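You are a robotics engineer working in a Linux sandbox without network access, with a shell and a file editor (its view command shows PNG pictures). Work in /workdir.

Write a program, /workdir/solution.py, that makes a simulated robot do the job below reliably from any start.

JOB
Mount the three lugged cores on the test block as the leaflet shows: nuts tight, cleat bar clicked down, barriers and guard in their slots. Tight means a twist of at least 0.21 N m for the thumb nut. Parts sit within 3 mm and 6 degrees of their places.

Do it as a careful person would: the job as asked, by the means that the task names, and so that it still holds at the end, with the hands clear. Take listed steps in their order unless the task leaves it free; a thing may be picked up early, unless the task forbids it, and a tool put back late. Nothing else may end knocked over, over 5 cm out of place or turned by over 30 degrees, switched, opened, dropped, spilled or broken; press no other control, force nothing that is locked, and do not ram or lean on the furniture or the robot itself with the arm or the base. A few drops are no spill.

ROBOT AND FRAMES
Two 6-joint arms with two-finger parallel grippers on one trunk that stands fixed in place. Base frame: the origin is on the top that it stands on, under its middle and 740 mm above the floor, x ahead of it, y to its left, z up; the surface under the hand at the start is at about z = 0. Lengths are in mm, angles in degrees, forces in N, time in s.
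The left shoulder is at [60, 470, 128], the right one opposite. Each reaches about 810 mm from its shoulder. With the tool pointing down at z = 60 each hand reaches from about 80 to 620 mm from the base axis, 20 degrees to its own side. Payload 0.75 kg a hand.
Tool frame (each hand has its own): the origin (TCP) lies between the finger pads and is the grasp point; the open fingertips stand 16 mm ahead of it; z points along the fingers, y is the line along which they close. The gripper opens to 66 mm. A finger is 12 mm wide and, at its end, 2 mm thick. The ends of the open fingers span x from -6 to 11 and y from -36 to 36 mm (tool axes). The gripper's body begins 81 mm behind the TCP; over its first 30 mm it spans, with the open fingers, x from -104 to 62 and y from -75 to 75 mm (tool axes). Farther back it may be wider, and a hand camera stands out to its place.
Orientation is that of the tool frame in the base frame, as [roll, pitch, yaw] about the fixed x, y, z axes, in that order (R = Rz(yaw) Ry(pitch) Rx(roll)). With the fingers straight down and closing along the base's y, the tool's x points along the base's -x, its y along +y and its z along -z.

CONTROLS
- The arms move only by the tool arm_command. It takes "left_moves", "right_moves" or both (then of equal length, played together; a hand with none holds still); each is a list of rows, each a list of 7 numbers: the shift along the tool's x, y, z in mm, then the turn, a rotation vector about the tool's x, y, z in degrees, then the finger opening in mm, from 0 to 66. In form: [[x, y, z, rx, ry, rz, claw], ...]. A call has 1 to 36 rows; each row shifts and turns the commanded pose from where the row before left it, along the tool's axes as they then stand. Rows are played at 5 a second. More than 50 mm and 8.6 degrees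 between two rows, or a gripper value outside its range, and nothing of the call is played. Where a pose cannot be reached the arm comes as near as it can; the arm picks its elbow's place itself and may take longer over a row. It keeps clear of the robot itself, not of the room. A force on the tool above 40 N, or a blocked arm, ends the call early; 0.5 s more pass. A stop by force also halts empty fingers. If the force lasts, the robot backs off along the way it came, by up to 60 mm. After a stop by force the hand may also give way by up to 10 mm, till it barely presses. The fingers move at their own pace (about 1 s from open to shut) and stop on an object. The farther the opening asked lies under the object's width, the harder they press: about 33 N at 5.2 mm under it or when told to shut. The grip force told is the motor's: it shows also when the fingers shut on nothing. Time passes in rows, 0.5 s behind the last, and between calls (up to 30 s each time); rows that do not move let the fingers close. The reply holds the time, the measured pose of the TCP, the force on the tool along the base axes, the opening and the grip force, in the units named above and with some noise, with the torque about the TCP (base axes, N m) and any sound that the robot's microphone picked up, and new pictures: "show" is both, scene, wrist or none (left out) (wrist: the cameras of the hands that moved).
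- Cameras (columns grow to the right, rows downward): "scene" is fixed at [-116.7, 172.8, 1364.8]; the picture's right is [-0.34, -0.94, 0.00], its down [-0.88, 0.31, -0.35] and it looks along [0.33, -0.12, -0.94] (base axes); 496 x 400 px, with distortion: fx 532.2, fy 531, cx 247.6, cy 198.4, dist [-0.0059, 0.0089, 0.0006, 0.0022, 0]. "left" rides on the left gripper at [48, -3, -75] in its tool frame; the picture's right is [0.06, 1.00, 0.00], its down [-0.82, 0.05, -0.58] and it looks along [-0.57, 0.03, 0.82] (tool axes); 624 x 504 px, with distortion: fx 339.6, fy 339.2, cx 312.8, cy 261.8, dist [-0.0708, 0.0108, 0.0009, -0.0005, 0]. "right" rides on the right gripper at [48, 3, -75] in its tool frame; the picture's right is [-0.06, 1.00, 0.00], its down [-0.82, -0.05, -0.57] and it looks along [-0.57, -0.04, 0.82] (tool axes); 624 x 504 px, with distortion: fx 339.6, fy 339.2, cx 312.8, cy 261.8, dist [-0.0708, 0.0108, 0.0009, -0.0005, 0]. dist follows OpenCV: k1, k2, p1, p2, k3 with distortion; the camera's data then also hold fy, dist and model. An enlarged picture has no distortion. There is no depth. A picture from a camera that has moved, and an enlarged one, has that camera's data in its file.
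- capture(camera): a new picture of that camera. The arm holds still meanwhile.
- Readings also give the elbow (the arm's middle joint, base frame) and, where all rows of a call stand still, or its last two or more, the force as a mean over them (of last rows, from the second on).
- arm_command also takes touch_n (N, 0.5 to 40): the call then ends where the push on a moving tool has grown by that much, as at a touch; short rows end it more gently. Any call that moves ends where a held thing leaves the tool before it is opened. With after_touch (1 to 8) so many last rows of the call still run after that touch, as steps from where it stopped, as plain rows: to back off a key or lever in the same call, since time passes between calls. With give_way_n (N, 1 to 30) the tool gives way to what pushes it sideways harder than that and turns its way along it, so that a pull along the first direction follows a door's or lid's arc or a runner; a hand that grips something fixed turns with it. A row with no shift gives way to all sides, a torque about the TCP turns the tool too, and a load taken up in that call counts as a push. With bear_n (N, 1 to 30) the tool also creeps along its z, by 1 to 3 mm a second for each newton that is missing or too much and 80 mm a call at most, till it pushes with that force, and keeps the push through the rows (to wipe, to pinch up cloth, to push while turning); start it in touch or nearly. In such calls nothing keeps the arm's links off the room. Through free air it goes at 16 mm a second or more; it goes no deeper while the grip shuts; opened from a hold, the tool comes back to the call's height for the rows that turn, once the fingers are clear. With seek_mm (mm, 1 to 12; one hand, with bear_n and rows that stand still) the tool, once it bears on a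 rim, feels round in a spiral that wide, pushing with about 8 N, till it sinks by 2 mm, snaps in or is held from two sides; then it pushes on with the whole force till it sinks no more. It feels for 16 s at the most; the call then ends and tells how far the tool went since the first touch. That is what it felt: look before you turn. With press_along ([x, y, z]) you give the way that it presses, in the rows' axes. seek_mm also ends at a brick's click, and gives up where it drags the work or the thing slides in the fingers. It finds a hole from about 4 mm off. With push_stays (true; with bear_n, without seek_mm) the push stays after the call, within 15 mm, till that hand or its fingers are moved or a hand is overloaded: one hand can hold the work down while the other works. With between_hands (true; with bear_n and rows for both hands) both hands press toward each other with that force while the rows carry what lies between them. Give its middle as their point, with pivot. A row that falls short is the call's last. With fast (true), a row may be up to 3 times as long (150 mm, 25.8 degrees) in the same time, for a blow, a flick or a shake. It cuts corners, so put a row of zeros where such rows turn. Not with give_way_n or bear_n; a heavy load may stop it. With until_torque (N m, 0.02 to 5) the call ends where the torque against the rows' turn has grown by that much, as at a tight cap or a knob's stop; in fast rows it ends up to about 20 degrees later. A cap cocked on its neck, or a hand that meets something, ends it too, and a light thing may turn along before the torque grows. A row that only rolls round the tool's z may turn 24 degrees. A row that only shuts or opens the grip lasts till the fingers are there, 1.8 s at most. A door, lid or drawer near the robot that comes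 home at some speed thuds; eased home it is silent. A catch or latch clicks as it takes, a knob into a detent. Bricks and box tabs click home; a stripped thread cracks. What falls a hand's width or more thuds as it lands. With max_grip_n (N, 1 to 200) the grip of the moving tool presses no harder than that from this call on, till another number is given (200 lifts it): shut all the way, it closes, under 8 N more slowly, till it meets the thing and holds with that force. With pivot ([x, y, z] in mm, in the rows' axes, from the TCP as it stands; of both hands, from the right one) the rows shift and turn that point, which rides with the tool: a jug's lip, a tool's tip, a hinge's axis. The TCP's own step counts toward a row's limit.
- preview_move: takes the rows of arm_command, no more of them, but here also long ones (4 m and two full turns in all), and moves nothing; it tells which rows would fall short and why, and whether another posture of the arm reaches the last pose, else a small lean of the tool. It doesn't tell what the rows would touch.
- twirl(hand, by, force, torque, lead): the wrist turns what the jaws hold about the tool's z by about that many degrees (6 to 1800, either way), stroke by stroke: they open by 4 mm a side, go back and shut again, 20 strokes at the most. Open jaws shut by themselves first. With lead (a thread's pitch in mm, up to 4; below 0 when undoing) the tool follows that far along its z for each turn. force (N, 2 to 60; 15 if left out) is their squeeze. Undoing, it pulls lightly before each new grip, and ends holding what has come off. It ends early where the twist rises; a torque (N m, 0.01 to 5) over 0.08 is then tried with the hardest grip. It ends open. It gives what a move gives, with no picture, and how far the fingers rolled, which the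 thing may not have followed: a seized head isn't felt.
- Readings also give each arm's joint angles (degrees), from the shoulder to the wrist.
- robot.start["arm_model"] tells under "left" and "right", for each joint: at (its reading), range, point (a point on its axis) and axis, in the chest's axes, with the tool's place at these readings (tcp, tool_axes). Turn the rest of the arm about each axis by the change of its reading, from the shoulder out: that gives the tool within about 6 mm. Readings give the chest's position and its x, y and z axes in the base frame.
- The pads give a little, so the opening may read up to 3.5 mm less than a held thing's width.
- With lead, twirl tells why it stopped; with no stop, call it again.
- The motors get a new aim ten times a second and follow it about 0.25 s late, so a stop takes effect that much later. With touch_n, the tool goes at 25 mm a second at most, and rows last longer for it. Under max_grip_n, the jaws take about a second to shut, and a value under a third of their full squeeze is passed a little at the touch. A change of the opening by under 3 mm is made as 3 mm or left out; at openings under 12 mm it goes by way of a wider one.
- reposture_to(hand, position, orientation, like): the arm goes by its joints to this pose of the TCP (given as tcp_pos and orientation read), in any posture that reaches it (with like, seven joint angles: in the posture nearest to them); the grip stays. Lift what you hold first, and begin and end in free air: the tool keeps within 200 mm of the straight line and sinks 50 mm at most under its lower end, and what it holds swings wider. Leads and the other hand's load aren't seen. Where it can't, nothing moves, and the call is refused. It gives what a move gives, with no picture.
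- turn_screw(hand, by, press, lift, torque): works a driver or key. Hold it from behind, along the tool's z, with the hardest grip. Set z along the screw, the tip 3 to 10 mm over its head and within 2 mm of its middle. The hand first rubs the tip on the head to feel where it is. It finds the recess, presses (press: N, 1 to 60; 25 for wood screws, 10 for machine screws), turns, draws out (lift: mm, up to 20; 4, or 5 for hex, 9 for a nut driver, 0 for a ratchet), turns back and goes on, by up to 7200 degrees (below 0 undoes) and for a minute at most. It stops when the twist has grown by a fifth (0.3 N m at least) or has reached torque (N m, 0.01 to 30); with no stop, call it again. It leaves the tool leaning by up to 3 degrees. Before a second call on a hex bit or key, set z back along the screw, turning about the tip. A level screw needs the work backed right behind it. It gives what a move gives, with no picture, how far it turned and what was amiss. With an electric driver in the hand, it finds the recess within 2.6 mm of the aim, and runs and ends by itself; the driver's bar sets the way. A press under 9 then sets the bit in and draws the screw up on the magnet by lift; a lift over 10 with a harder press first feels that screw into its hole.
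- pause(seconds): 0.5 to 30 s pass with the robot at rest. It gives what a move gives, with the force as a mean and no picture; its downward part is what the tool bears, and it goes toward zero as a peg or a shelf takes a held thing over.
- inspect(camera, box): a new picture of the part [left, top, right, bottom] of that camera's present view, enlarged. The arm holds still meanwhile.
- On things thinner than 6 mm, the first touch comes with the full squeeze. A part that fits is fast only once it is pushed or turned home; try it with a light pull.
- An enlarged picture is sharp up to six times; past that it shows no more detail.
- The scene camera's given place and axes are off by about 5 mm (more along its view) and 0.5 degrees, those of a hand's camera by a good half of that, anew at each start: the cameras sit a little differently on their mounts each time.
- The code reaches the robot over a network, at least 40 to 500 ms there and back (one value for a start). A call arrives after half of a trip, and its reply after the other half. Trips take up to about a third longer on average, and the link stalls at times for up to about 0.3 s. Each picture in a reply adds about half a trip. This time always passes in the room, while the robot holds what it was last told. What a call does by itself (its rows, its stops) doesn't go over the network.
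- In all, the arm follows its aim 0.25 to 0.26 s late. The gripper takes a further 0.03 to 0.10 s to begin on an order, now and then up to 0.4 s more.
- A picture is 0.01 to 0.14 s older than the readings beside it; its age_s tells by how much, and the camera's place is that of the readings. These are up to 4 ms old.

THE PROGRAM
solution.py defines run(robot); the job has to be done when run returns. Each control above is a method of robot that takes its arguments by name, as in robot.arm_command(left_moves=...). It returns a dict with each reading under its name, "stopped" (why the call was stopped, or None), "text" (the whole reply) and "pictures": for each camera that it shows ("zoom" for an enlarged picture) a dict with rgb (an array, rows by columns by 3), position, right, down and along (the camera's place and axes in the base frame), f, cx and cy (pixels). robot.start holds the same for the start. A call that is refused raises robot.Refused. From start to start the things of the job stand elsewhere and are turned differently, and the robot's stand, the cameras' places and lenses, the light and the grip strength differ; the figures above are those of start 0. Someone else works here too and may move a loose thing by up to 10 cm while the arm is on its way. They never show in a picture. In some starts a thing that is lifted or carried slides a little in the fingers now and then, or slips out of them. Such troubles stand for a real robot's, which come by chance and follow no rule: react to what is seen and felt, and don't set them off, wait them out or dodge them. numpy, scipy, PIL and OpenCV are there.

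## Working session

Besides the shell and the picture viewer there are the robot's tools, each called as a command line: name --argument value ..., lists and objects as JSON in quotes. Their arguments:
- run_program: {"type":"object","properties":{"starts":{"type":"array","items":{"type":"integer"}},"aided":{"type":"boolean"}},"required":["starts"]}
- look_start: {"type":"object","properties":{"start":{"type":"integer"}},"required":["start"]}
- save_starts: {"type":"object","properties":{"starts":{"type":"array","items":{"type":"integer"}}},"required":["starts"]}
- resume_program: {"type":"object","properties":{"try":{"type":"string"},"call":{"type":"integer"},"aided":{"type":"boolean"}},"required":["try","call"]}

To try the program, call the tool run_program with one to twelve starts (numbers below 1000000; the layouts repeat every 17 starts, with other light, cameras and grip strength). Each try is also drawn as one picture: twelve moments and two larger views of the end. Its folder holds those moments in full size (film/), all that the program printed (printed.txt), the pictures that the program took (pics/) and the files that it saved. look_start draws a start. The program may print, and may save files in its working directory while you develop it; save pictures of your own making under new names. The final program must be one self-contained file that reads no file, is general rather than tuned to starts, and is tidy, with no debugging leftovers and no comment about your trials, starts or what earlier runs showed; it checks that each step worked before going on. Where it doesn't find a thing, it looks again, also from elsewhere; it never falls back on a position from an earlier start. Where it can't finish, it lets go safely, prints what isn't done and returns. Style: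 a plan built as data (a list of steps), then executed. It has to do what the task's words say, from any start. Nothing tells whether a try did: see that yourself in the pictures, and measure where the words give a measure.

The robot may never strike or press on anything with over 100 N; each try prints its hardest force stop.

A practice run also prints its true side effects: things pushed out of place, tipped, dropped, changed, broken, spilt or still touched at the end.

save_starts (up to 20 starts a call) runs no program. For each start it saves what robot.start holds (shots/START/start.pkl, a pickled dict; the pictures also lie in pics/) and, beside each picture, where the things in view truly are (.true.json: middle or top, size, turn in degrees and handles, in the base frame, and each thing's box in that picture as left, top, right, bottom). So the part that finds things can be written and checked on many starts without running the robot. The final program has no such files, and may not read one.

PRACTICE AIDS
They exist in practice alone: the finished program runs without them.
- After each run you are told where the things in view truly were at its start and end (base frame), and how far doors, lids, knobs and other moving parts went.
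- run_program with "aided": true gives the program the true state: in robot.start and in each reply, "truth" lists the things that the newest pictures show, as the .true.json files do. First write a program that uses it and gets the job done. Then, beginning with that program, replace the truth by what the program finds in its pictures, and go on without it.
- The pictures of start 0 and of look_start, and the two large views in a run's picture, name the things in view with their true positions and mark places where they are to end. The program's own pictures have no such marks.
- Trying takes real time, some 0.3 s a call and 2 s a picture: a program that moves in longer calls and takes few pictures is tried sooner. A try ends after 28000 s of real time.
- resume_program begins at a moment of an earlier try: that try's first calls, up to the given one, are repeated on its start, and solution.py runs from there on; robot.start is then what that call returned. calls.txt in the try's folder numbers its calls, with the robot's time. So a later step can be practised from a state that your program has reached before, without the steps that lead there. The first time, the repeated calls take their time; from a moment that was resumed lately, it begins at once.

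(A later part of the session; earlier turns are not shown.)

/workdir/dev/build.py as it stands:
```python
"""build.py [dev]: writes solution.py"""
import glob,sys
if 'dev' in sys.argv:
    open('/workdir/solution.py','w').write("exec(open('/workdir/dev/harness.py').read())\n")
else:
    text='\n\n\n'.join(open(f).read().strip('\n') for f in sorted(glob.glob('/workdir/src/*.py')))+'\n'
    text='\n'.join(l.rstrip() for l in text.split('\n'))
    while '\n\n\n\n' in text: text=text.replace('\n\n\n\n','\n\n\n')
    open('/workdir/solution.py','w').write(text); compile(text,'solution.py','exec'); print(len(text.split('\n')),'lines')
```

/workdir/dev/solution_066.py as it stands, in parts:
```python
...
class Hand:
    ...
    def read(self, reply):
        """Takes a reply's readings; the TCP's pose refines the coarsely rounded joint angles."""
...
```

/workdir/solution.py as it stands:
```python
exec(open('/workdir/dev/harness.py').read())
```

```bash
cd /workdir && pkill -f dev/mc.py; python3 dev/build.py && wc -l solution.py && awk 'length>120' solution.py | wc -l && python3 -c "
import ast,re,collections
s=open('solution.py').read(); t=ast.parse(s)
names=collections.Counter(re.findall(r'[A-Za-z_]\w*',s))
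defs=[n.name for n in ast.walk(t) if isinstance(n,(ast.FunctionDef,ast.ClassDef))]+[x.id for n in t.body if isinstance(n,ast.Assign) for y in n.targets for x in ast.walk(y) if isinstance(x,ast.Name)]
print([d for d in defs if names[d]<2])
exec(compile(s,'s','exec'),{'__name__':'x'})" ; grep -n "open(\|print(" solution.py; md5sum solution.py; cp solution.py dev/solution_076.py; rm -rf dev/src_076; cp -r src dev/src_076; diff dev/solution_066.py solution.py
```

```text
2450 lines
2449 solution.py
0
[]
2446:        print(f"Stopped: {trouble}. Not done: {'; '.join(step.name for step in steps_left(bench))}.")
f85e60e1a75c458a9f53aaa7bbe0192d  solution.py
875c875
<         self.reply = reply
---
>         self.reply, self.aimed = reply, None
935,936c935,939
<     def follow(self, path, regrip=False, **options):
<         """Runs through a list of joint angles, the fingers moving first if asked; tells if it got there."""
---
>     def follow(self, path, regrip=False, anchored=False, **options):
>         """Runs through a list of joint angles, the fingers moving first if asked; tells if it got there.
> 
>         A hand that is anchored by what it grips can't be corrected, so it goes on from its last aim.
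>         """
938c941,942
<             before, there, drag, rows = self.readings, self.readings, self.drag, [np.zeros(6)] * regrip
---
>             before, rows = self.readings, [np.zeros(6)] * regrip
>             there, drag = self.aimed if anchored and self.aimed else (self.readings, self.drag)
951c955
<             slack = slack_at(there)
---
>             slack, self.aimed = slack_at(there), (there, drag)
1852c1856,1859
<     """Costs and places for putting a part down for a while: a barrier on edge in a slot, all else on the table."""
---
>     """Costs and places for putting a part down for a while: a barrier on edge in a slot, all else on the table.
> 
>     The outskirts of the arms' reach are the last choice.
>     """
1859c1866
<     for x, y, yaw in grid(np.arange(130, 470, 40), np.arange(-520, 521, 40), yaws):
---
>     for x, y, yaw in grid(np.arange(130, 520, 40), np.arange(-600, 601, 40), yaws):
1861c1868,1869
<         if np.all(abs(apply(place, corners_of(bulk))[..., :2]) < (485, 560)):
---
>         farthest = abs(apply(place, corners_of(bulk))[0, :, :2]).max(0)
>         if np.all(farthest < (540, 620)):
1865c1873,1874
<                 places.append((gap(place, part.pose)[0] / 1000 + 1.5 * crowded, place))
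---
>                 remote = np.any(farthest >= (485, 560))
>                 places.append((gap(place, part.pose)[0] / 1000 + 1.5 * crowded + 4 * remote, place))
2194c2203
< TIGHT, LEAST_TIGHT = 0.33, 0.25
---
> TIGHT, LEAST_TIGHT = 0.4, 0.32
2229c2238
<         return hand.follow(path, regrip, **options)
---
>         return hand.follow(path, regrip, anchored=True, **options)
2232,2233c2241,2242
<         if not self.swing(start, self.sweep, self.grasp.width + 9):
<             raise Trouble("the hand was stopped beside the nut")
---
>         """Takes the open fingers back round the nut, and lines them up again if they have drifted."""
>         free = self.swing(start, self.sweep, self.grasp.width + 9)
2234a2244,2248
>         drift = (self.hand.tool - self.tool_at(self.sweep))[:3, 3]
>         if free and np.linalg.norm(drift) > 3:
>             free = self.hand.slide(-0.7 * drift)
>         if not free:
>             raise Trouble("the hand was stopped beside the nut")
```

```bash
cd /workdir && sed -n 930,975p solution.py
```

```text
    def aim_for(self, readings, drag):
        """The pose to ask for: past the sag, and past the slack on the side that each joint drags on."""
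        return self.pose_at(readings - SAG * arm_loads(readings) + drag * slack_at(readings))

    def follow(self, path, regrip=False, anchored=False, **options):
        """Runs through a list of joint angles, the fingers moving first if asked; tells if it got there.

        A hand that is anchored by what it grips can't be corrected, so it goes on from its last aim.
        """
        while len(path):
            before, rows = self.readings, [np.zeros(6)] * regrip
            there, drag = self.aimed if anchored and self.aimed else (self.readings, self.drag)
            aim = self.aim_for(there, drag)
            while len(path) and len(rows) < 33:
                step, path = path[0] - self.offsets - there, path[1:]
                moves = (abs(step) > 0.07) | (step * drag > 0)
                there, drag = there + step * moves, np.where(moves, np.sign(step), drag)
                last, aim = aim, self.aim_for(there, drag)
                rows += split_row(inverse(last) @ aim)
            reply = self.play(rows + [np.zeros(6)], **options)
            short = "out of reach" in reply["text"] and gap(self.pose_at(self.readings), self.pose_at(there))[0] > 14
            if reply["stopped"] or short:
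                self.drag = np.zeros(6)
                return False
            slack, self.aimed = slack_at(there), (there, drag)
            self.drag = np.where(abs(self.readings - before) > 2 * slack, drag,
                                 np.clip(drag + (there - self.readings) / slack, -1, 1))
        return True

    def line_to(self, pose, step):
        """Joint angles along the straight line to a pose, in steps of so many mm."""
        start, twist = self.tool, between(self.tool, pose)
        count = int(max(np.linalg.norm(twist[:3]), 4 * np.linalg.norm(twist[3:])) / step) + 1
        path = [arm_joints(self.shoulder, start @ to_pose(twist * k / count)) for k in range(1, count + 1)]
        if any(joints is None or self.leeway(joints) < -4 for joints in path):
            raise Trouble(f"the {self.side} arm can't reach that far")
        return path

    def glide(self, pose, step=8.0, **options):
        return self.follow(self.line_to(pose, step), **options)

    def slide(self, way, run_up=False):
        """Shifts the TCP by a vector without turning the aim, since the robot turns an aim only roughly."""
        before, frames = self.readings, arm_frames(self.shoulder, self.joints)
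        slope, slack = wrist_jacobian(self.joints), slack_at(before)[:3]
```

run_program --starts '[3043,4013,4014,4015,4016,4017,4018,4019,4020,4021,4022,4023]'

```text
start 3043: the program ran to its end; ended at 1857 s after 759 calls; force stops 0; side effects: none; picture: runs/076_start3043/film.png
truly, at the start (base frame, mm): lugged core middle [351.0, 230.0, 9.0], turned -73.0 degrees; lugged core middle [132.0, 240.0, 9.0], turned -168.0 degrees; lugged core middle [364.0, 359.0, 9.0], turned -110.0 degrees; phase barrier middle [362.0, -231.0, 42.0], turned -66.0 degrees; phase barrier middle [387.0, -285.0, 42.0], turned -66.0 degrees; terminal guard middle [326.0, 19.0, 47.0], turned -170.0 degrees; thumb nut middle [470.0, -98.0, 9.0], turned -129.0 degrees; thumb nut middle [316.0, -426.0, 9.0], turned -156.0 degrees; thumb nut middle [130.0, -335.0, 9.0], turned -39.0 degrees; cleat bar middle [480.0, -241.0, 12.0], turned 83.0 degrees; slotted plywood holder middle [374.0, -258.0, 13.0], turned -66.0 degrees; leaflet middle [674.0, 36.0, 133.0], turned -90.0 degrees
truly, at the end (base frame, mm): lugged core middle [307.0, 1.0, 41.0], turned -90.0 degrees; lugged core middle [306.0, -75.0, 41.0], turned -91.0 degrees; lugged core middle [308.0, 75.0, 41.0], turned -90.0 degrees; phase barrier middle [369.0, 37.0, 42.0], turned 90.0 degrees; phase barrier middle [369.0, -38.0, 42.0], turned -90.0 degrees; terminal guard middle [371.0, -1.0, 59.0], turned 90.0 degrees; thumb nut middle [370.0, 75.0, 45.0], turned 135.0 degrees; thumb nut middle [370.0, -75.0, 45.0], turned -160.0 degrees; thumb nut middle [370.0, 0.0, 45.0], turned 54.0 degrees; cleat bar middle [265.0, 0.0, 63.0], turned 90.0 degrees; slotted plywood holder middle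 [374.0, -257.0, 13.0], turned -67.0 degrees

start 4013: the program ran to its end; ended at 1725 s after 653 calls; force stops 0; side effects: none; picture: runs/076_start4013/film.png
truly, at the start (base frame, mm): lugged core middle [102.0, 179.0, 9.0], turned -82.0 degrees; lugged core middle [292.0, 276.0, 9.0], turned -86.0 degrees; lugged core middle [121.0, 293.0, 9.0], turned -63.0 degrees; phase barrier middle [278.0, -183.0, 42.0], turned -88.0 degrees; phase barrier middle [279.0, -243.0, 42.0], turned -88.0 degrees; terminal guard middle [423.0, 463.0, 47.0], turned 59.0 degrees; thumb nut middle [467.0, 117.0, 9.0], turned -100.0 degrees; thumb nut middle [427.0, -89.0, 9.0], turned 95.0 degrees; thumb nut middle [201.0, -169.0, 9.0], turned 95.0 degrees; cleat bar middle [461.0, -264.0, 12.0], turned 173.0 degrees; slotted plywood holder middle [278.0, -213.0, 13.0], turned -88.0 degrees; leaflet middle [620.0, 109.0, 133.0], turned -89.0 degrees
truly, at the end (base frame, mm): lugged core middle [257.0, 51.0, 41.0], turned -90.0 degrees; lugged core middle [257.0, -26.0, 41.0], turned -90.0 degrees; lugged core middle [257.0, 125.0, 41.0], turned -90.0 degrees; phase barrier middle [319.0, 88.0, 42.0], turned 90.0 degrees; phase barrier middle [320.0, 12.0, 42.0], turned -90.0 degrees; terminal guard middle [321.0, 49.0, 59.0], turned -90.0 degrees; thumb nut middle [320.0, 125.0, 45.0], turned 14.0 degrees; thumb nut middle [320.0, 50.0, 45.0], turned 32.0 degrees; thumb nut middle [320.0, -25.0, 45.0], turned 96.0 degrees; cleat bar middle [215.0, 50.0, 63.0], turned -90.0 degrees; slotted plywood holder middle [278.0, -213.0, 13.0], turned -88.0 degrees

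start 4014: the program ran to its end; ended at 1861 s after 740 calls; force stops 0; side effects: none; picture: runs/076_start4014/film.png
truly, at the start (base frame, mm): lugged core middle [127.0, 154.0, 9.0], turned -88.0 degrees; lugged core middle [375.0, 256.0, 9.0], turned -90.0 degrees; lugged core middle [330.0, 444.0, 9.0], turned -110.0 degrees; phase barrier middle [346.0, -190.0, 42.0], turned -92.0 degrees; phase barrier middle [343.0, -250.0, 42.0], turned -92.0 degrees; terminal guard middle [588.0, 395.0, 47.0], turned -141.0 degrees; thumb nut middle [315.0, -120.0, 9.0], turned 155.0 degrees; thumb nut middle [302.0, -317.0, 9.0], turned -147.0 degrees; thumb nut middle [230.0, -318.0, 9.0], turned 112.0 degrees; cleat bar middle [444.0, -233.0, 12.0], turned 94.0 degrees; slotted plywood holder middle [345.0, -220.0, 13.0], turned -92.0 degrees; leaflet middle [670.0, 36.0, 133.0], turned -89.0 degrees
truly, at the end (base frame, mm): lugged core middle [307.0, 50.0, 41.0], turned -90.0 degrees; lugged core middle [307.0, -26.0, 41.0], turned -90.0 degrees; lugged core middle [308.0, 125.0, 41.0], turned -90.0 degrees; phase barrier middle [369.0, 87.0, 42.0], turned 91.0 degrees; phase barrier middle [369.0, 12.0, 42.0], turned 90.0 degrees; terminal guard middle [370.0, 50.0, 59.0], turned 90.0 degrees; thumb nut middle [370.0, 125.0, 45.0], turned -145.0 degrees; thumb nut middle [370.0, 50.0, 45.0], turned 110.0 degrees; thumb nut middle [370.0, -25.0, 45.0], turned 60.0 degrees; cleat bar middle [265.0, 50.0, 63.0], turned 90.0 degrees; slotted plywood holder middle [345.0, -219.0, 13.0], turned -93.0 degrees

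start 4015: the program ran to its end; ended at 1925 s after 758 calls; force stops 0; side effects: none; picture: runs/076_start4015/film.png
truly, at the start (base frame, mm): lugged core middle [388.0, -152.0, 9.0], turned -145.0 degrees; lugged core middle [235.0, -220.0, 9.0], turned 60.0 degrees; lugged core middle [226.0, -390.0, 9.0], turned -2.0 degrees; phase barrier middle [66.0, 258.0, 42.0], turned 87.0 degrees; phase barrier middle [70.0, 318.0, 42.0], turned 87.0 degrees; terminal guard middle [15.0, -216.0, 47.0], turned 92.0 degrees; thumb nut middle [320.0, -25.0, 9.0], turned -76.0 degrees; thumb nut middle [27.0, 117.0, 9.0], turned -46.0 degrees; thumb nut middle [354.0, 378.0, 9.0], turned -34.0 degrees; cleat bar middle [420.0, 206.0, 12.0], turned -91.0 degrees; slotted plywood holder middle [68.0, 288.0, 13.0], turned 87.0 degrees
truly, at the end (base frame, mm): lugged core middle [192.0, 0.0, 41.0], turned 90.0 degrees; lugged core middle [193.0, 75.0, 41.0], turned 90.0 degrees; lugged core middle [192.0, -75.0, 41.0], turned 90.0 degrees; phase barrier middle [130.0, -37.0, 42.0], turned 90.0 degrees; phase barrier middle [130.0, 38.0, 42.0], turned 90.0 degrees; terminal guard middle [130.0, -1.0, 59.0], turned 90.0 degrees; thumb nut middle [130.0, -75.0, 45.0], turned -84.0 degrees; thumb nut middle [130.0, 0.0, 45.0], turned -80.0 degrees; thumb nut middle [130.0, 75.0, 45.0], turned -29.0 degrees; cleat bar middle [235.0, 0.0, 63.0], turned -90.0 degrees; slotted plywood holder middle [68.0, 289.0, 13.0], turned 87.0 degrees

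start 4016: the program ran to its end; ended at 2048 s after 768 calls; force stops 0; side effects: none; picture: runs/076_start4016/film.png
truly, at the start (base frame, mm): lugged core middle [256.0, 338.0, 9.0], turned 23.0 degrees; lugged core middle [384.0, 333.0, 9.0], turned -174.0 degrees; lugged core middle [464.0, -25.0, 9.0], turned -7.0 degrees; phase barrier middle [315.0, -196.0, 42.0], turned -100.0 degrees; phase barrier middle [304.0, -255.0, 42.0], turned -100.0 degrees; terminal guard middle [464.0, 375.0, 47.0], turned 91.0 degrees; thumb nut middle [174.0, 6.0, 9.0], turned -63.0 degrees; thumb nut middle [203.0, -264.0, 9.0], turned -3.0 degrees; thumb nut middle [575.0, -252.0, 9.0], turned 14.0 degrees; cleat bar middle [443.0, -231.0, 12.0], turned -93.0 degrees; slotted plywood holder middle [309.0, -226.0, 13.0], turned -100.0 degrees; leaflet middle [639.0, 108.0, 133.0], turned -89.0 degrees
truly, at the end (base frame, mm): lugged core middle [307.0, 1.0, 41.0], turned -90.0 degrees; lugged core middle [307.0, -75.0, 41.0], turned -90.0 degrees; lugged core middle [307.0, 76.0, 41.0], turned -90.0 degrees; phase barrier middle [369.0, 37.0, 42.0], turned 90.0 degrees; phase barrier middle [371.0, -37.0, 42.0], turned -90.0 degrees; terminal guard middle [371.0, -1.0, 59.0], turned -90.0 degrees; thumb nut middle [370.0, 75.0, 45.0], turned 75.0 degrees; thumb nut middle [370.0, 0.0, 45.0], turned -54.0 degrees; thumb nut middle [370.0, -75.0, 45.0], turned -21.0 degrees; cleat bar middle [265.0, 0.0, 63.0], turned -90.0 degrees; slotted plywood holder middle [309.0, -226.0, 13.0], turned -100.0 degrees

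start 4017: the program ran to its end; ended at 1985 s after 750 calls; force stops 0; side effects: none; picture: runs/076_start4017/film.png
truly, at the start (base frame, mm): lugged core middle [308.0, 343.0, 9.0], turned 93.0 degrees; lugged core middle [245.0, 414.0, 9.0], turned -87.0 degrees; lugged core middle [206.0, 521.0, 9.0], turned -28.0 degrees; phase barrier middle [258.0, -72.0, 42.0], turned -77.0 degrees; phase barrier middle [271.0, -130.0, 42.0], turned -77.0 degrees; terminal guard middle [465.0, 565.0, 47.0], turned -10.0 degrees; thumb nut middle [288.0, -206.0, 9.0], turned -70.0 degrees; thumb nut middle [106.0, -94.0, 9.0], turned 140.0 degrees; thumb nut middle [176.0, -145.0, 9.0], turned 93.0 degrees; cleat bar middle [449.0, 144.0, 12.0], turned 113.0 degrees; slotted plywood holder middle [264.0, -101.0, 13.0], turned -77.0 degrees; leaflet middle [634.0, 180.0, 133.0], turned -90.0 degrees
truly, at the end (base frame, mm): lugged core middle [257.0, 150.0, 41.0], turned -91.0 degrees; lugged core middle [257.0, 75.0, 41.0], turned -90.0 degrees; lugged core middle [257.0, 226.0, 41.0], turned -90.0 degrees; phase barrier middle [321.0, 188.0, 42.0], turned -90.0 degrees; phase barrier middle [321.0, 112.0, 42.0], turned 90.0 degrees; terminal guard middle [320.0, 150.0, 59.0], turned -90.0 degrees; thumb nut middle [320.0, 75.0, 45.0], turned 154.0 degrees; thumb nut middle [320.0, 225.0, 45.0], turned 84.0 degrees; thumb nut middle [320.0, 150.0, 45.0], turned 127.0 degrees; cleat bar middle [215.0, 150.0, 63.0], turned 90.0 degrees

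start 4018: the program ran to its end; ended at 1805 s after 706 calls; force stops 0; side effects: none; picture: runs/076_start4018/film.png
truly, at the start (base frame, mm): lugged core middle [117.0, -71.0, 9.0], turned -160.0 degrees; lugged core middle [287.0, 130.0, 9.0], turned -113.0 degrees; lugged core middle [141.0, 217.0, 9.0], turned -141.0 degrees; phase barrier middle [393.0, -321.0, 42.0], turned -93.0 degrees; phase barrier middle [389.0, -380.0, 42.0], turned -93.0 degrees; terminal guard middle [485.0, 112.0, 47.0], turned 96.0 degrees; thumb nut middle [118.0, -270.0, 9.0], turned -132.0 degrees; thumb nut middle [244.0, -332.0, 9.0], turned -119.0 degrees; thumb nut middle [490.0, -160.0, 9.0], turned 18.0 degrees; cleat bar middle [336.0, -243.0, 12.0], turned 1.0 degrees; slotted plywood holder middle [391.0, -350.0, 13.0], turned -93.0 degrees; leaflet middle [662.0, -147.0, 133.0], turned -96.0 degrees
truly, at the end (base frame, mm): lugged core middle [307.0, -101.0, 41.0], turned -90.0 degrees; lugged core middle [306.0, -175.0, 41.0], turned -90.0 degrees; lugged core middle [307.0, -26.0, 41.0], turned -90.0 degrees; phase barrier middle [369.0, -138.0, 42.0], turned -90.0 degrees; terminal guard middle [369.0, -100.0, 59.0], turned 90.0 degrees; thumb nut middle [370.0, -175.0, 45.0], turned 150.0 degrees; thumb nut middle [370.0, -100.0, 45.0], turned -167.0 degrees; thumb nut middle [370.0, -25.0, 45.0], turned 3.0 degrees; cleat bar middle [265.0, -100.0, 63.0], turned 90.0 degrees; slotted plywood holder middle [391.0, -350.0, 13.0], turned -93.0 degrees

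start 4019: the program ran to its end; ended at 1854 s after 724 calls; force stops 0; side effects: none; picture: runs/076_start4019/film.png
truly, at the start (base frame, mm): lugged core middle [482.0, 135.0, 9.0], turned -14.0 degrees; lugged core middle [202.0, 175.0, 9.0], turned -9.0 degrees; lugged core middle [409.0, 277.0, 9.0], turned 60.0 degrees; phase barrier middle [347.0, -92.0, 42.0], turned -78.0 degrees; phase barrier middle [360.0, -151.0, 42.0], turned -78.0 degrees; terminal guard middle [493.0, 498.0, 47.0], turned -22.0 degrees; thumb nut middle [450.0, -250.0, 9.0], turned -6.0 degrees; thumb nut middle [191.0, -178.0, 9.0], turned 143.0 degrees; thumb nut middle [144.0, 77.0, 9.0], turned 9.0 degrees; cleat bar middle [136.0, -302.0, 12.0], turned -47.0 degrees; slotted plywood holder middle [353.0, -121.0, 13.0], turned -78.0 degrees; leaflet middle [650.0, 77.0, 133.0], turned -89.0 degrees
truly, at the end (base frame, mm): lugged core middle [308.0, 100.0, 41.0], turned -90.0 degrees; lugged core middle [308.0, 25.0, 41.0], turned -90.0 degrees; lugged core middle [307.0, 175.0, 41.0], turned -90.0 degrees; phase barrier middle [370.0, 138.0, 42.0], turned 90.0 degrees; phase barrier middle [369.0, 62.0, 42.0], turned -90.0 degrees; terminal guard middle [370.0, 101.0, 59.0], turned -90.0 degrees; thumb nut middle [370.0, 25.0, 45.0], turned -35.0 degrees; thumb nut middle [370.0, 100.0, 45.0], turned -98.0 degrees; thumb nut middle [370.0, 175.0, 45.0], turned -27.0 degrees; cleat bar middle [265.0, 100.0, 63.0], turned -90.0 degrees

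start 4020: the program ran to its end; ended at 1938 s after 712 calls; force stops 0; side effects: none; picture: runs/076_start4020/film.png
truly, at the start (base frame, mm): lugged core middle [370.0, 201.0, 9.0], turned -75.0 degrees; lugged core middle [332.0, 270.0, 9.0], turned -95.0 degrees; lugged core middle [207.0, 412.0, 9.0], turned 133.0 degrees; phase barrier middle [286.0, -214.0, 42.0], turned -110.0 degrees; phase barrier middle [266.0, -270.0, 42.0], turned -110.0 degrees; terminal guard middle [495.0, 391.0, 47.0], turned 74.0 degrees; thumb nut middle [204.0, -11.0, 9.0], turned 15.0 degrees; thumb nut middle [162.0, -244.0, 9.0], turned -93.0 degrees; thumb nut middle [172.0, -149.0, 9.0], turned 83.0 degrees; cleat bar middle [481.0, -97.0, 12.0], turned 71.0 degrees; slotted plywood holder middle [276.0, -242.0, 13.0], turned -110.0 degrees; leaflet middle [665.0, -6.0, 133.0], turned -89.0 degrees
truly, at the end (base frame, mm): lugged core middle [308.0, 0.0, 41.0], turned -90.0 degrees; lugged core middle [307.0, -74.0, 41.0], turned -90.0 degrees; lugged core middle [308.0, 75.0, 41.0], turned -90.0 degrees; phase barrier middle [369.0, 38.0, 42.0], turned 90.0 degrees; phase barrier middle [370.0, -37.0, 42.0], turned -90.0 degrees; terminal guard middle [370.0, 0.0, 59.0], turned -90.0 degrees; thumb nut middle [370.0, 75.0, 45.0], turned -180.0 degrees; thumb nut middle [370.0, -75.0, 45.0], turned -164.0 degrees; thumb nut middle [370.0, 0.0, 45.0], turned -25.0 degrees; cleat bar middle [265.0, 0.0, 63.0], turned 90.0 degrees; slotted plywood holder middle [275.0, -244.0, 13.0], turned -111.0 degrees

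start 4021: the program ran to its end; ended at 1923 s after 749 calls; force stops 0; side effects: none; picture: runs/076_start4021/film.png
truly, at the start (base frame, mm): lugged core middle [502.0, -45.0, 9.0], turned -14.0 degrees; lugged core middle [132.0, 189.0, 9.0], turned -92.0 degrees; lugged core middle [168.0, 303.0, 9.0], turned -106.0 degrees; phase barrier middle [367.0, -182.0, 42.0], turned -92.0 degrees; phase barrier middle [364.0, -242.0, 42.0], turned -92.0 degrees; terminal guard middle [491.0, 401.0, 47.0], turned -109.0 degrees; thumb nut middle [169.0, 1.0, 9.0], turned 164.0 degrees; thumb nut middle [269.0, -226.0, 9.0], turned -24.0 degrees; thumb nut middle [43.0, -243.0, 9.0], turned -2.0 degrees; cleat bar middle [469.0, -293.0, 12.0], turned 77.0 degrees; slotted plywood holder middle [365.0, -212.0, 13.0], turned -92.0 degrees; leaflet middle [650.0, 20.0, 133.0], turned -90.0 degrees
truly, at the end (base frame, mm): lugged core middle [307.0, 0.0, 41.0], turned -90.0 degrees; lugged core middle [307.0, -76.0, 41.0], turned -90.0 degrees; lugged core middle [308.0, 75.0, 41.0], turned -90.0 degrees; phase barrier middle [371.0, 38.0, 42.0], turned 90.0 degrees; phase barrier middle [369.0, -37.0, 42.0], turned -90.0 degrees; terminal guard middle [371.0, -1.0, 59.0], turned 90.0 degrees; thumb nut middle [370.0, 75.0, 45.0], turned -20.0 degrees; thumb nut middle [370.0, 0.0, 45.0], turned -56.0 degrees; thumb nut middle [370.0, -75.0, 45.0], turned 162.0 degrees; cleat bar middle [265.0, 0.0, 63.0], turned 90.0 degrees; slotted plywood holder middle [365.0, -211.0, 13.0], turned -93.0 degrees

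start 4022: the program ran to its end; ended at 1888 s after 779 calls; force stops 0; side effects: none; picture: runs/076_start4022/film.png
truly, at the start (base frame, mm): lugged core middle [252.0, 126.0, 9.0], turned -53.0 degrees; lugged core middle [116.0, 271.0, 9.0], turned 40.0 degrees; lugged core middle [251.0, 280.0, 9.0], turned -5.0 degrees; phase barrier middle [276.0, -302.0, 42.0], turned -85.0 degrees; phase barrier middle [281.0, -361.0, 42.0], turned -85.0 degrees; terminal guard middle [408.0, 197.0, 47.0], turned -108.0 degrees; thumb nut middle [78.0, -46.0, 9.0], turned 147.0 degrees; thumb nut middle [34.0, -331.0, 9.0], turned -93.0 degrees; thumb nut middle [10.0, -115.0, 9.0], turned 70.0 degrees; cleat bar middle [386.0, -501.0, 12.0], turned 134.0 degrees; leaflet middle [518.0, -183.0, 133.0], turned -83.0 degrees; slotted plywood holder middle [278.0, -331.0, 13.0], turned -85.0 degrees
truly, at the end (base frame, mm): lugged core middle [206.0, -100.0, 41.0], turned -90.0 degrees; lugged core middle [206.0, -175.0, 41.0], turned -90.0 degrees; lugged core middle [207.0, -26.0, 41.0], turned -90.0 degrees; phase barrier middle [271.0, -62.0, 42.0], turned -90.0 degrees; phase barrier middle [271.0, -137.0, 42.0], turned -90.0 degrees; terminal guard middle [271.0, -101.0, 59.0], turned -90.0 degrees; thumb nut middle [270.0, -25.0, 45.0], turned 110.0 degrees; thumb nut middle [270.0, -175.0, 45.0], turned 169.0 degrees; thumb nut middle [270.0, -100.0, 45.0], turned 38.0 degrees; cleat bar middle [165.0, -100.0, 63.0], turned -90.0 degrees; slotted plywood holder middle [278.0, -332.0, 13.0], turned -85.0 degrees; leaflet middle [518.0, -183.0, 133.0], turned -83.0 degrees

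start 4023: the program ran to its end; ended at 1899 s after 689 calls; force stops 0; side effects: none; picture: runs/076_start4023/film.png
truly, at the start (base frame, mm): lugged core middle [302.0, 289.0, 9.0], turned -76.0 degrees; lugged core middle [458.0, 513.0, 9.0], turned -108.0 degrees; lugged core middle [133.0, 91.0, 9.0], turned 54.0 degrees; phase barrier middle [372.0, -120.0, 42.0], turned -85.0 degrees; phase barrier middle [377.0, -180.0, 42.0], turned -85.0 degrees; terminal guard middle [475.0, 320.0, 47.0], turned 95.0 degrees; thumb nut middle [161.0, -168.0, 9.0], turned -142.0 degrees; thumb nut middle [490.0, -70.0, 9.0], turned 51.0 degrees; thumb nut middle [306.0, -252.0, 9.0], turned 137.0 degrees; cleat bar middle [426.0, -353.0, 12.0], turned 179.0 degrees; slotted plywood holder middle [375.0, -150.0, 13.0], turned -85.0 degrees; leaflet middle [643.0, 87.0, 133.0], turned -88.0 degrees
truly, at the end (base frame, mm): lugged core middle [307.0, 100.0, 41.0], turned -90.0 degrees; lugged core middle [307.0, 26.0, 41.0], turned -90.0 degrees; lugged core middle [308.0, 176.0, 41.0], turned -90.0 degrees; phase barrier middle [371.0, 138.0, 42.0], turned 90.0 degrees; phase barrier middle [369.0, 62.0, 42.0], turned -90.0 degrees; terminal guard middle [370.0, 100.0, 59.0], turned 90.0 degrees; thumb nut middle [370.0, 100.0, 45.0], turned -21.0 degrees; thumb nut middle [370.0, 175.0, 45.0], turned 84.0 degrees; thumb nut middle [370.0, 25.0, 45.0], turned 95.0 degrees; cleat bar middle [265.0, 100.0, 63.0], turned -90.0 degrees; slotted plywood holder middle [375.0, -149.0, 13.0], turned -85.0 degrees
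```

```bash
cd /workdir; for d in runs/076_start*; do echo "$d printed=$(wc -c < $d/printed.txt) scenes=$(ls $d/pics | grep -c 'scene.png') : $(ls $d/pics | grep 'scene.png' | cut -d_ -f1 | tr '\n' ' ')"; done; ls runs/076_start4018 runs/076_start4018/film; cat dev/sheet.py
```

```text
runs/076_start3043 printed=0 scenes=12 : 000 004 044 158 195 230 385 505 646 686 729 771 
runs/076_start4013 printed=0 scenes=12 : 000 004 044 119 154 190 304 430 554 593 631 668 
runs/076_start4014 printed=0 scenes=12 : 000 004 048 133 182 232 374 497 629 666 704 754 
runs/076_start4015 printed=0 scenes=12 : 000 004 044 117 158 226 379 527 660 698 734 768 
runs/076_start4016 printed=0 scenes=12 : 000 004 046 121 162 253 391 517 665 705 744 784 
runs/076_start4017 printed=0 scenes=14 : 000 004 045 116 124 175 210 330 474 588 621 657 698 766 
runs/076_start4018 printed=0 scenes=13 : 000 004 045 113 149 210 218 364 482 596 630 670 706 
runs/076_start4019 printed=0 scenes=12 : 000 004 046 124 159 219 335 469 599 637 706 744 
runs/076_start4020 printed=0 scenes=12 : 000 004 044 149 185 224 354 471 602 639 678 720 
runs/076_start4021 printed=0 scenes=13 : 000 004 043 098 144 179 267 387 513 649 690 726 762 
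runs/076_start4022 printed=0 scenes=12 : 000 004 044 134 197 265 400 531 667 702 739 780 
runs/076_start4023 printed=0 scenes=12 : 000 004 045 124 158 193 316 452 565 602 675 711 
runs/076_start4018:
calls.txt
film
film.png
pics
printed.txt
solution.py

runs/076_start4018/film:
00_0s.png
01_56s.png
02_120s.png
03_200s.png
04_301s.png
05_448s.png
06_730s.png
07_867s.png
08_1077s.png
09_1296s.png
10_1573s.png
11_1805s.png
"""sheet.py out run:from:to ...  one row of pictures for each range"""
import sys,glob,os,cv2,numpy as np
rows=[];W,H=200,162
for spec in sys.argv[2:]:
    run,a,b=spec.split(':'); fs=[f for f in sorted(glob.glob(f'/workdir/runs/{run.replace("_","_start")}/pics/*.png'),key=lambda f:int(os.path.basename(f).split('_')[0])) if int(a)<=int(os.path.basename(f).split('_')[0])<=int(b)]
    fs=fs[-8:]
    ims=[]
    for f in fs:
        im=cv2.resize(cv2.imread(f),(W,H),interpolation=cv2.INTER_AREA); t=run[4:]+' '+os.path.basename(f)[:-4]
        cv2.putText(im,t,(2,12),0,0.42,(0,0,0),3);cv2.putText(im,t,(2,12),0,0.42,(255,255,255),1); ims.append(im)
    ims+=[np.zeros((H,W,3),np.uint8)]*(8-len(ims)); rows.append(np.hstack(ims))
cv2.imwrite(sys.argv[1],np.vstack(rows))
```

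View /workdir/runs/076_start4018/film.png

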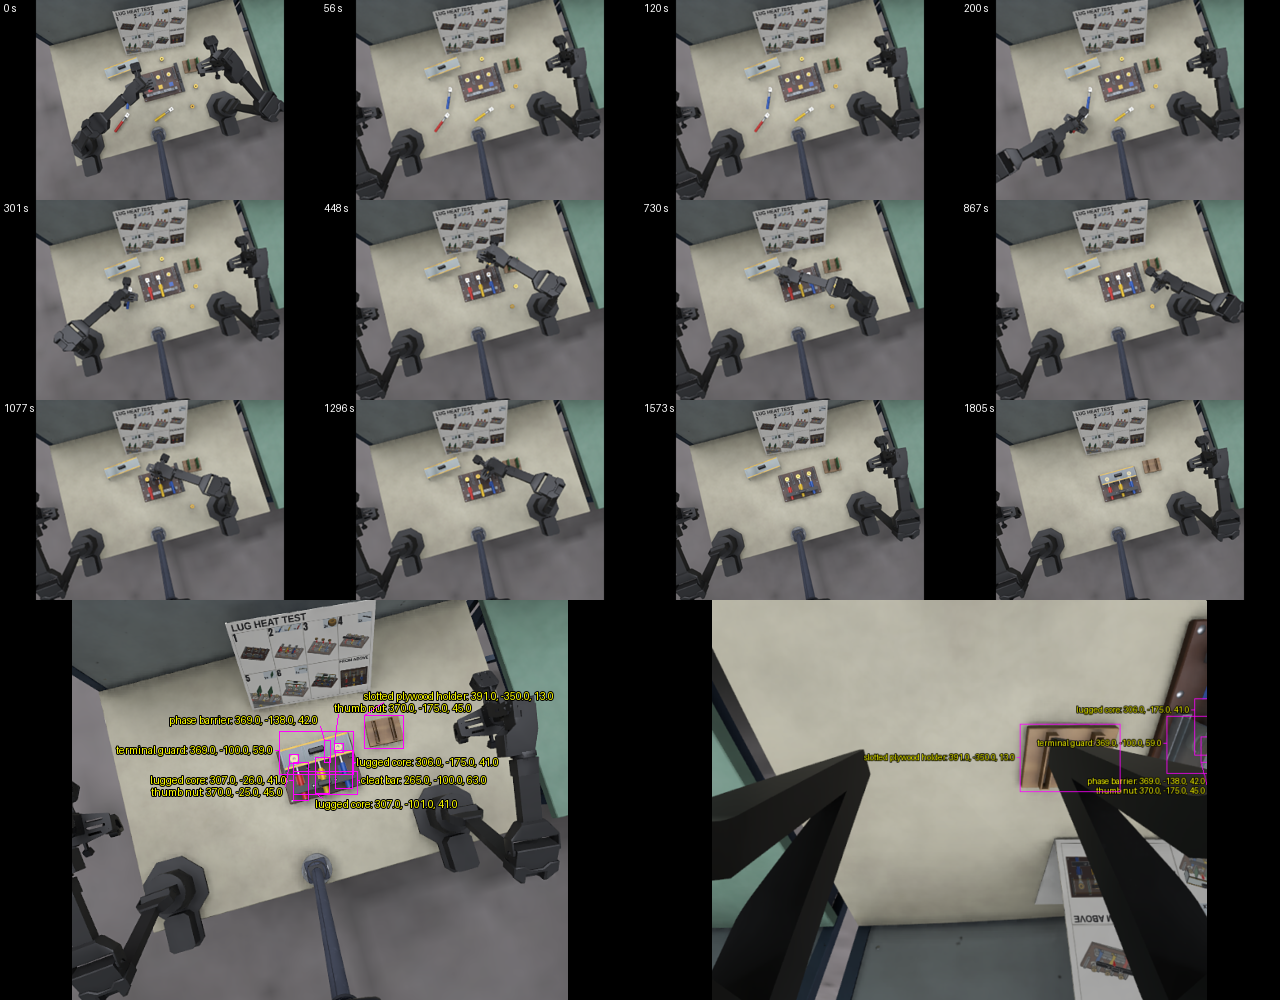

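```bash
cd /workdir && python3 dev/sheet.py v/a.png 076_4018:690:730 076_4018:205:240 076_4017:110:145 076_4017:650:700 076_4017:698:770 076_4021:60:110 076_4021:179:240 076_3043:60:130 && ls runs/076_start4018/pics | grep png | tail -12 | tr '\n' ' '; for s in 4017 4018 4021; do grep -c . runs/076_start$s/calls.txt; done; sed -n '110,120p' runs/076_start4017/calls.txt | cut -c1-200
```

```text
715_left.png 724_left.png 726_left.png 728_left.png 730_right.png 733_left.png 741_left.png 744_left.png 746_right.png 749_left.png 757_left.png 761_left.png 750
706
749
110 297.5 s capture
111 302.3 s arm_command
112 302.5 s capture
113 324.5 s arm_command
114 326.9 s arm_command
115 327.1 s capture
116 328.9 s arm_command
117 329.1 s capture
118 330.6 s arm_command
119 332.3 s arm_command
120 334.0 s arm_command
```

View /workdir/v/a.png

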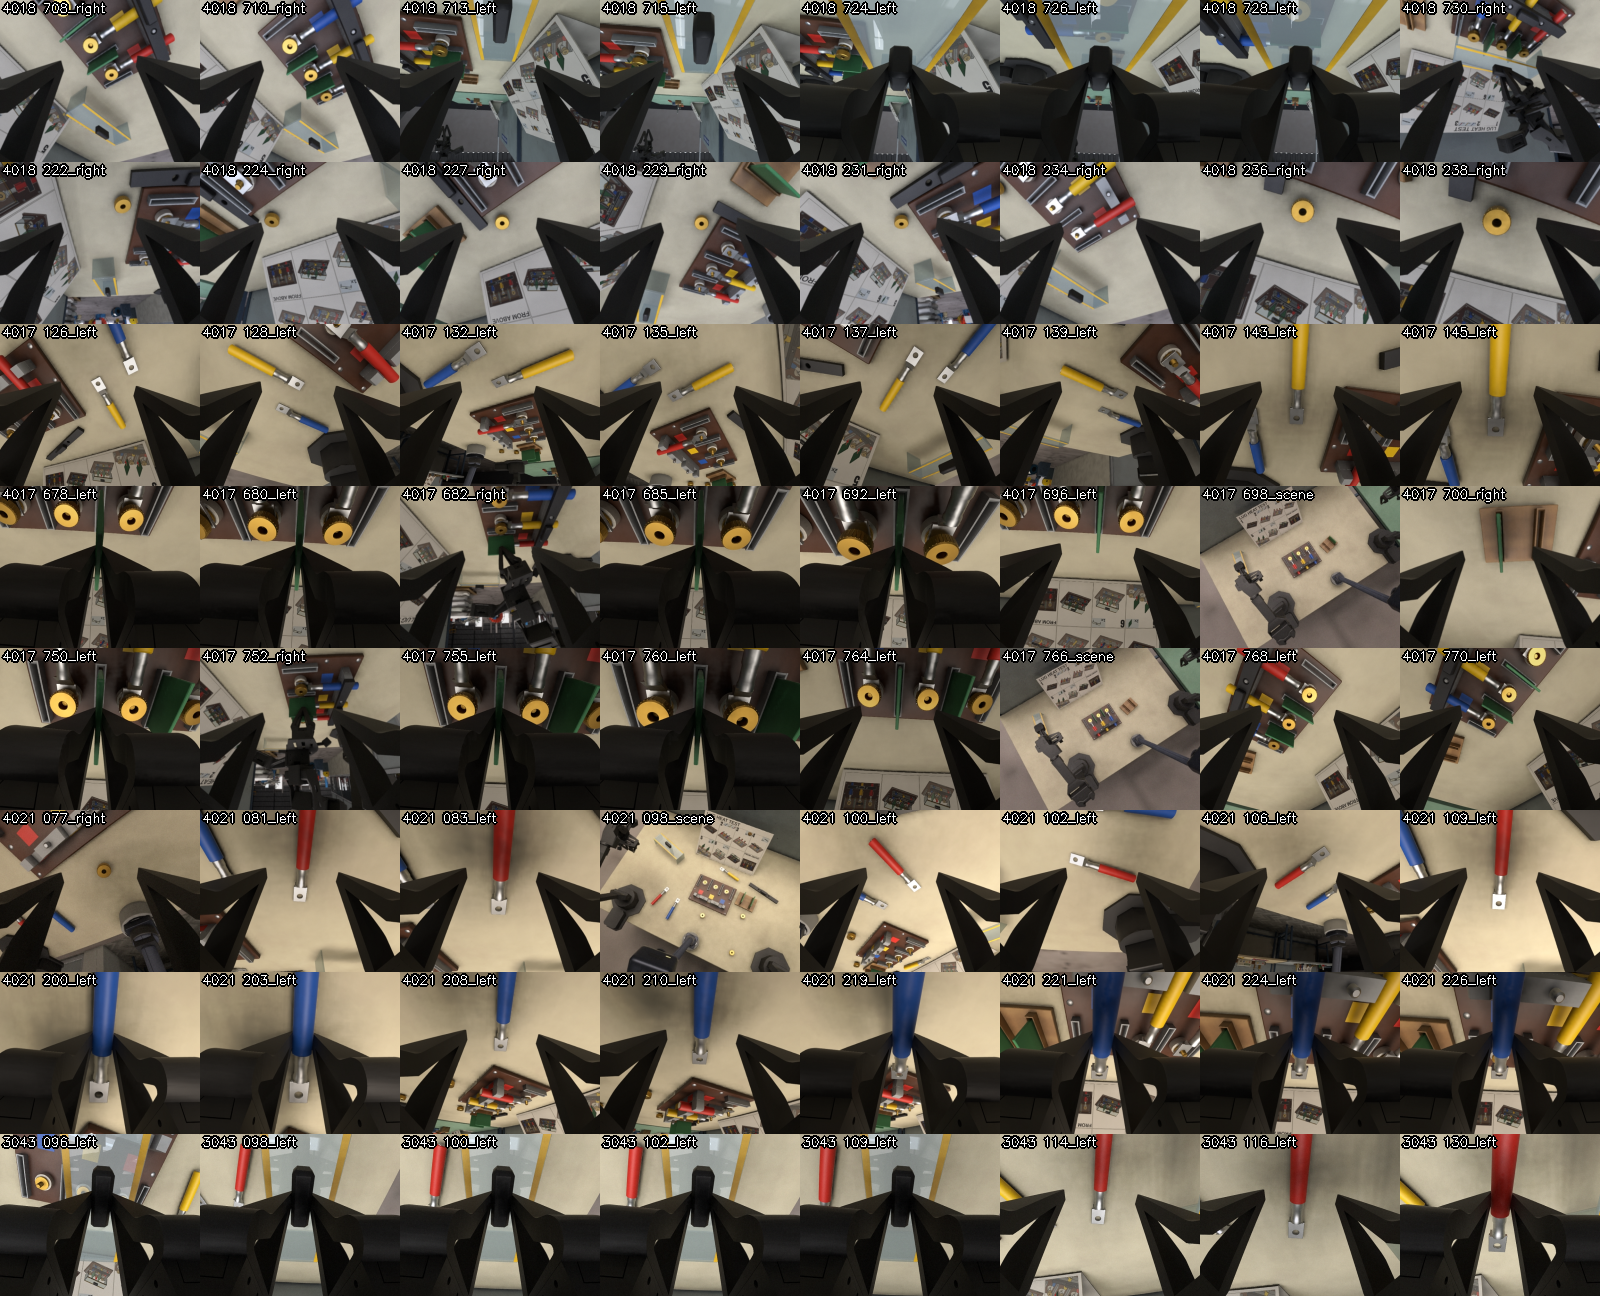

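```bash
cd /workdir && python3 dev/sheet.py v/a.png 076_4017:588:622 076_4017:621:640 076_4017:640:660 076_4021:80:100 && sed -n '74,90p' runs/076_start4021/calls.txt | cut -c1-160; python3 dev/build.py dev && cat >> solution.py <<'EOF'

PLAN=PLAN[:1]
_r=run
def run(robot): _r(robot,'075_start3043/state_0.pkl')
EOF
cat solution.py
```

```text
74 207.6 s arm_command
75 212.6 s arm_command
76 212.7 s capture
77 217.9 s arm_command
78 218.0 s capture
79 223.5 s arm_command
80 223.7 s capture
81 231.5 s arm_command
82 233.3 s arm_command
83 233.4 s capture
84 252.1 s arm_command
85 252.2 s capture
86 253.9 s arm_command
87 254.1 s capture
88 255.4 s arm_command
89 257.0 s arm_command
90 258.6 s arm_command
exec(open('/workdir/dev/harness.py').read())

PLAN=PLAN[:1]
_r=run
def run(robot): _r(robot,'075_start3043/state_0.pkl')
```

View /workdir/v/a.png

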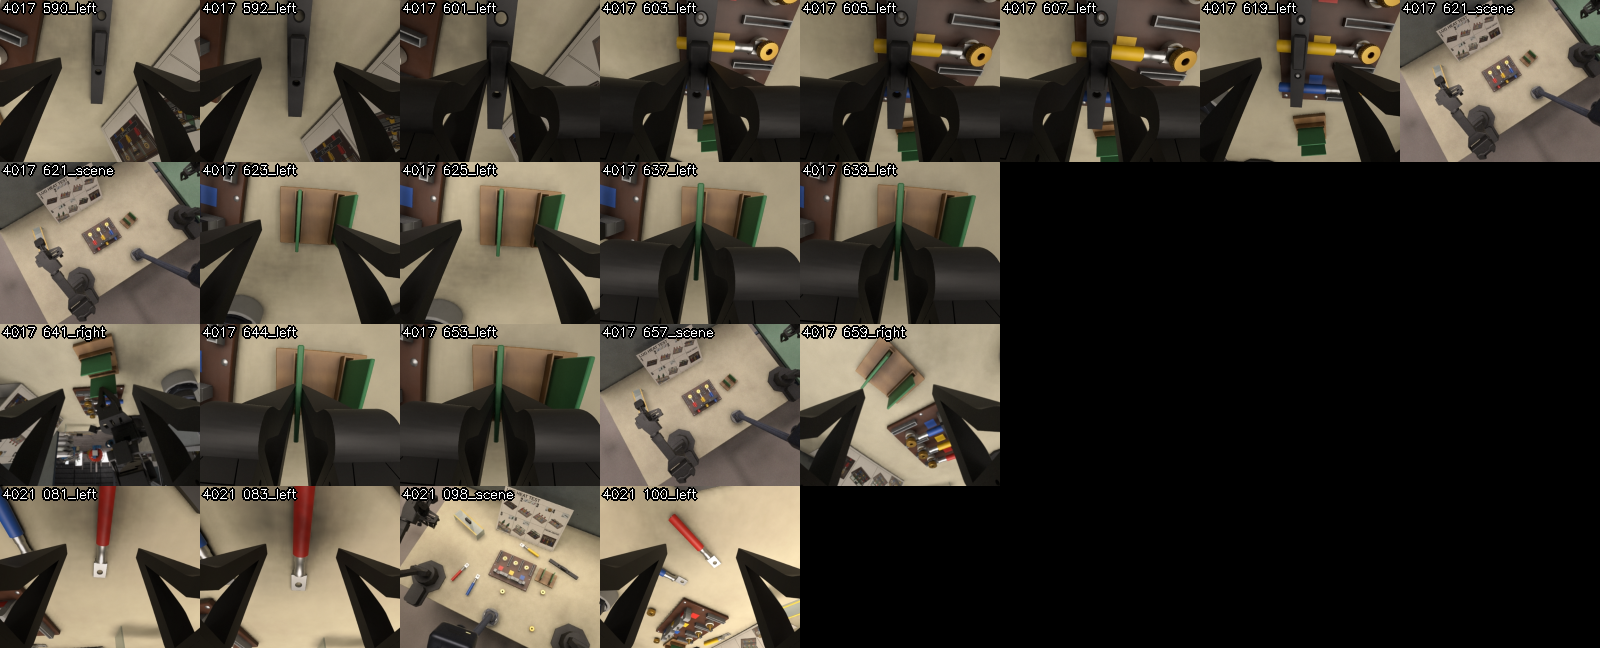

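resume_program --try "075_start3043" --call 91

```text
start 3043: the program ran to its end; ended at 422 s after 99 calls; force stops 0; side effects: none; picture: runs/077_start3043/film.png
truly, at the start (base frame, mm): lugged core middle [351.0, 230.0, 9.0], turned -73.0 degrees; lugged core middle [132.0, 240.0, 9.0], turned -168.0 degrees; lugged core middle [364.0, 359.0, 9.0], turned -110.0 degrees; phase barrier middle [362.0, -231.0, 42.0], turned -66.0 degrees; phase barrier middle [387.0, -285.0, 42.0], turned -66.0 degrees; terminal guard middle [326.0, 19.0, 47.0], turned -170.0 degrees; thumb nut middle [470.0, -98.0, 9.0], turned -129.0 degrees; thumb nut middle [316.0, -426.0, 9.0], turned -156.0 degrees; thumb nut middle [130.0, -335.0, 9.0], turned -39.0 degrees; cleat bar middle [480.0, -241.0, 12.0], turned 83.0 degrees; slotted plywood holder middle [374.0, -258.0, 13.0], turned -66.0 degrees; leaflet middle [674.0, 36.0, 133.0], turned -90.0 degrees
truly, at the end (base frame, mm): lugged core middle [351.0, 230.0, 9.0], turned -73.0 degrees; lugged core middle [132.0, 240.0, 9.0], turned -168.0 degrees; lugged core middle [308.0, 76.0, 41.0], turned -90.0 degrees; phase barrier middle [362.0, -231.0, 42.0], turned -66.0 degrees; phase barrier middle [387.0, -285.0, 42.0], turned -66.0 degrees; terminal guard middle [485.0, 157.0, 47.0], turned 90.0 degrees; thumb nut middle [470.0, -98.0, 9.0], turned -129.0 degrees; thumb nut middle [316.0, -426.0, 9.0], turned -156.0 degrees; thumb nut middle [130.0, -335.0, 9.0], turned -39.0 degrees; cleat bar middle [480.0, -241.0, 12.0], turned 83.0 degrees; slotted plywood holder middle [374.0, -258.0, 13.0], turned -66.0 degrees; leaflet middle [674.0, 36.0, 133.0], turned -90.0 degrees
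```

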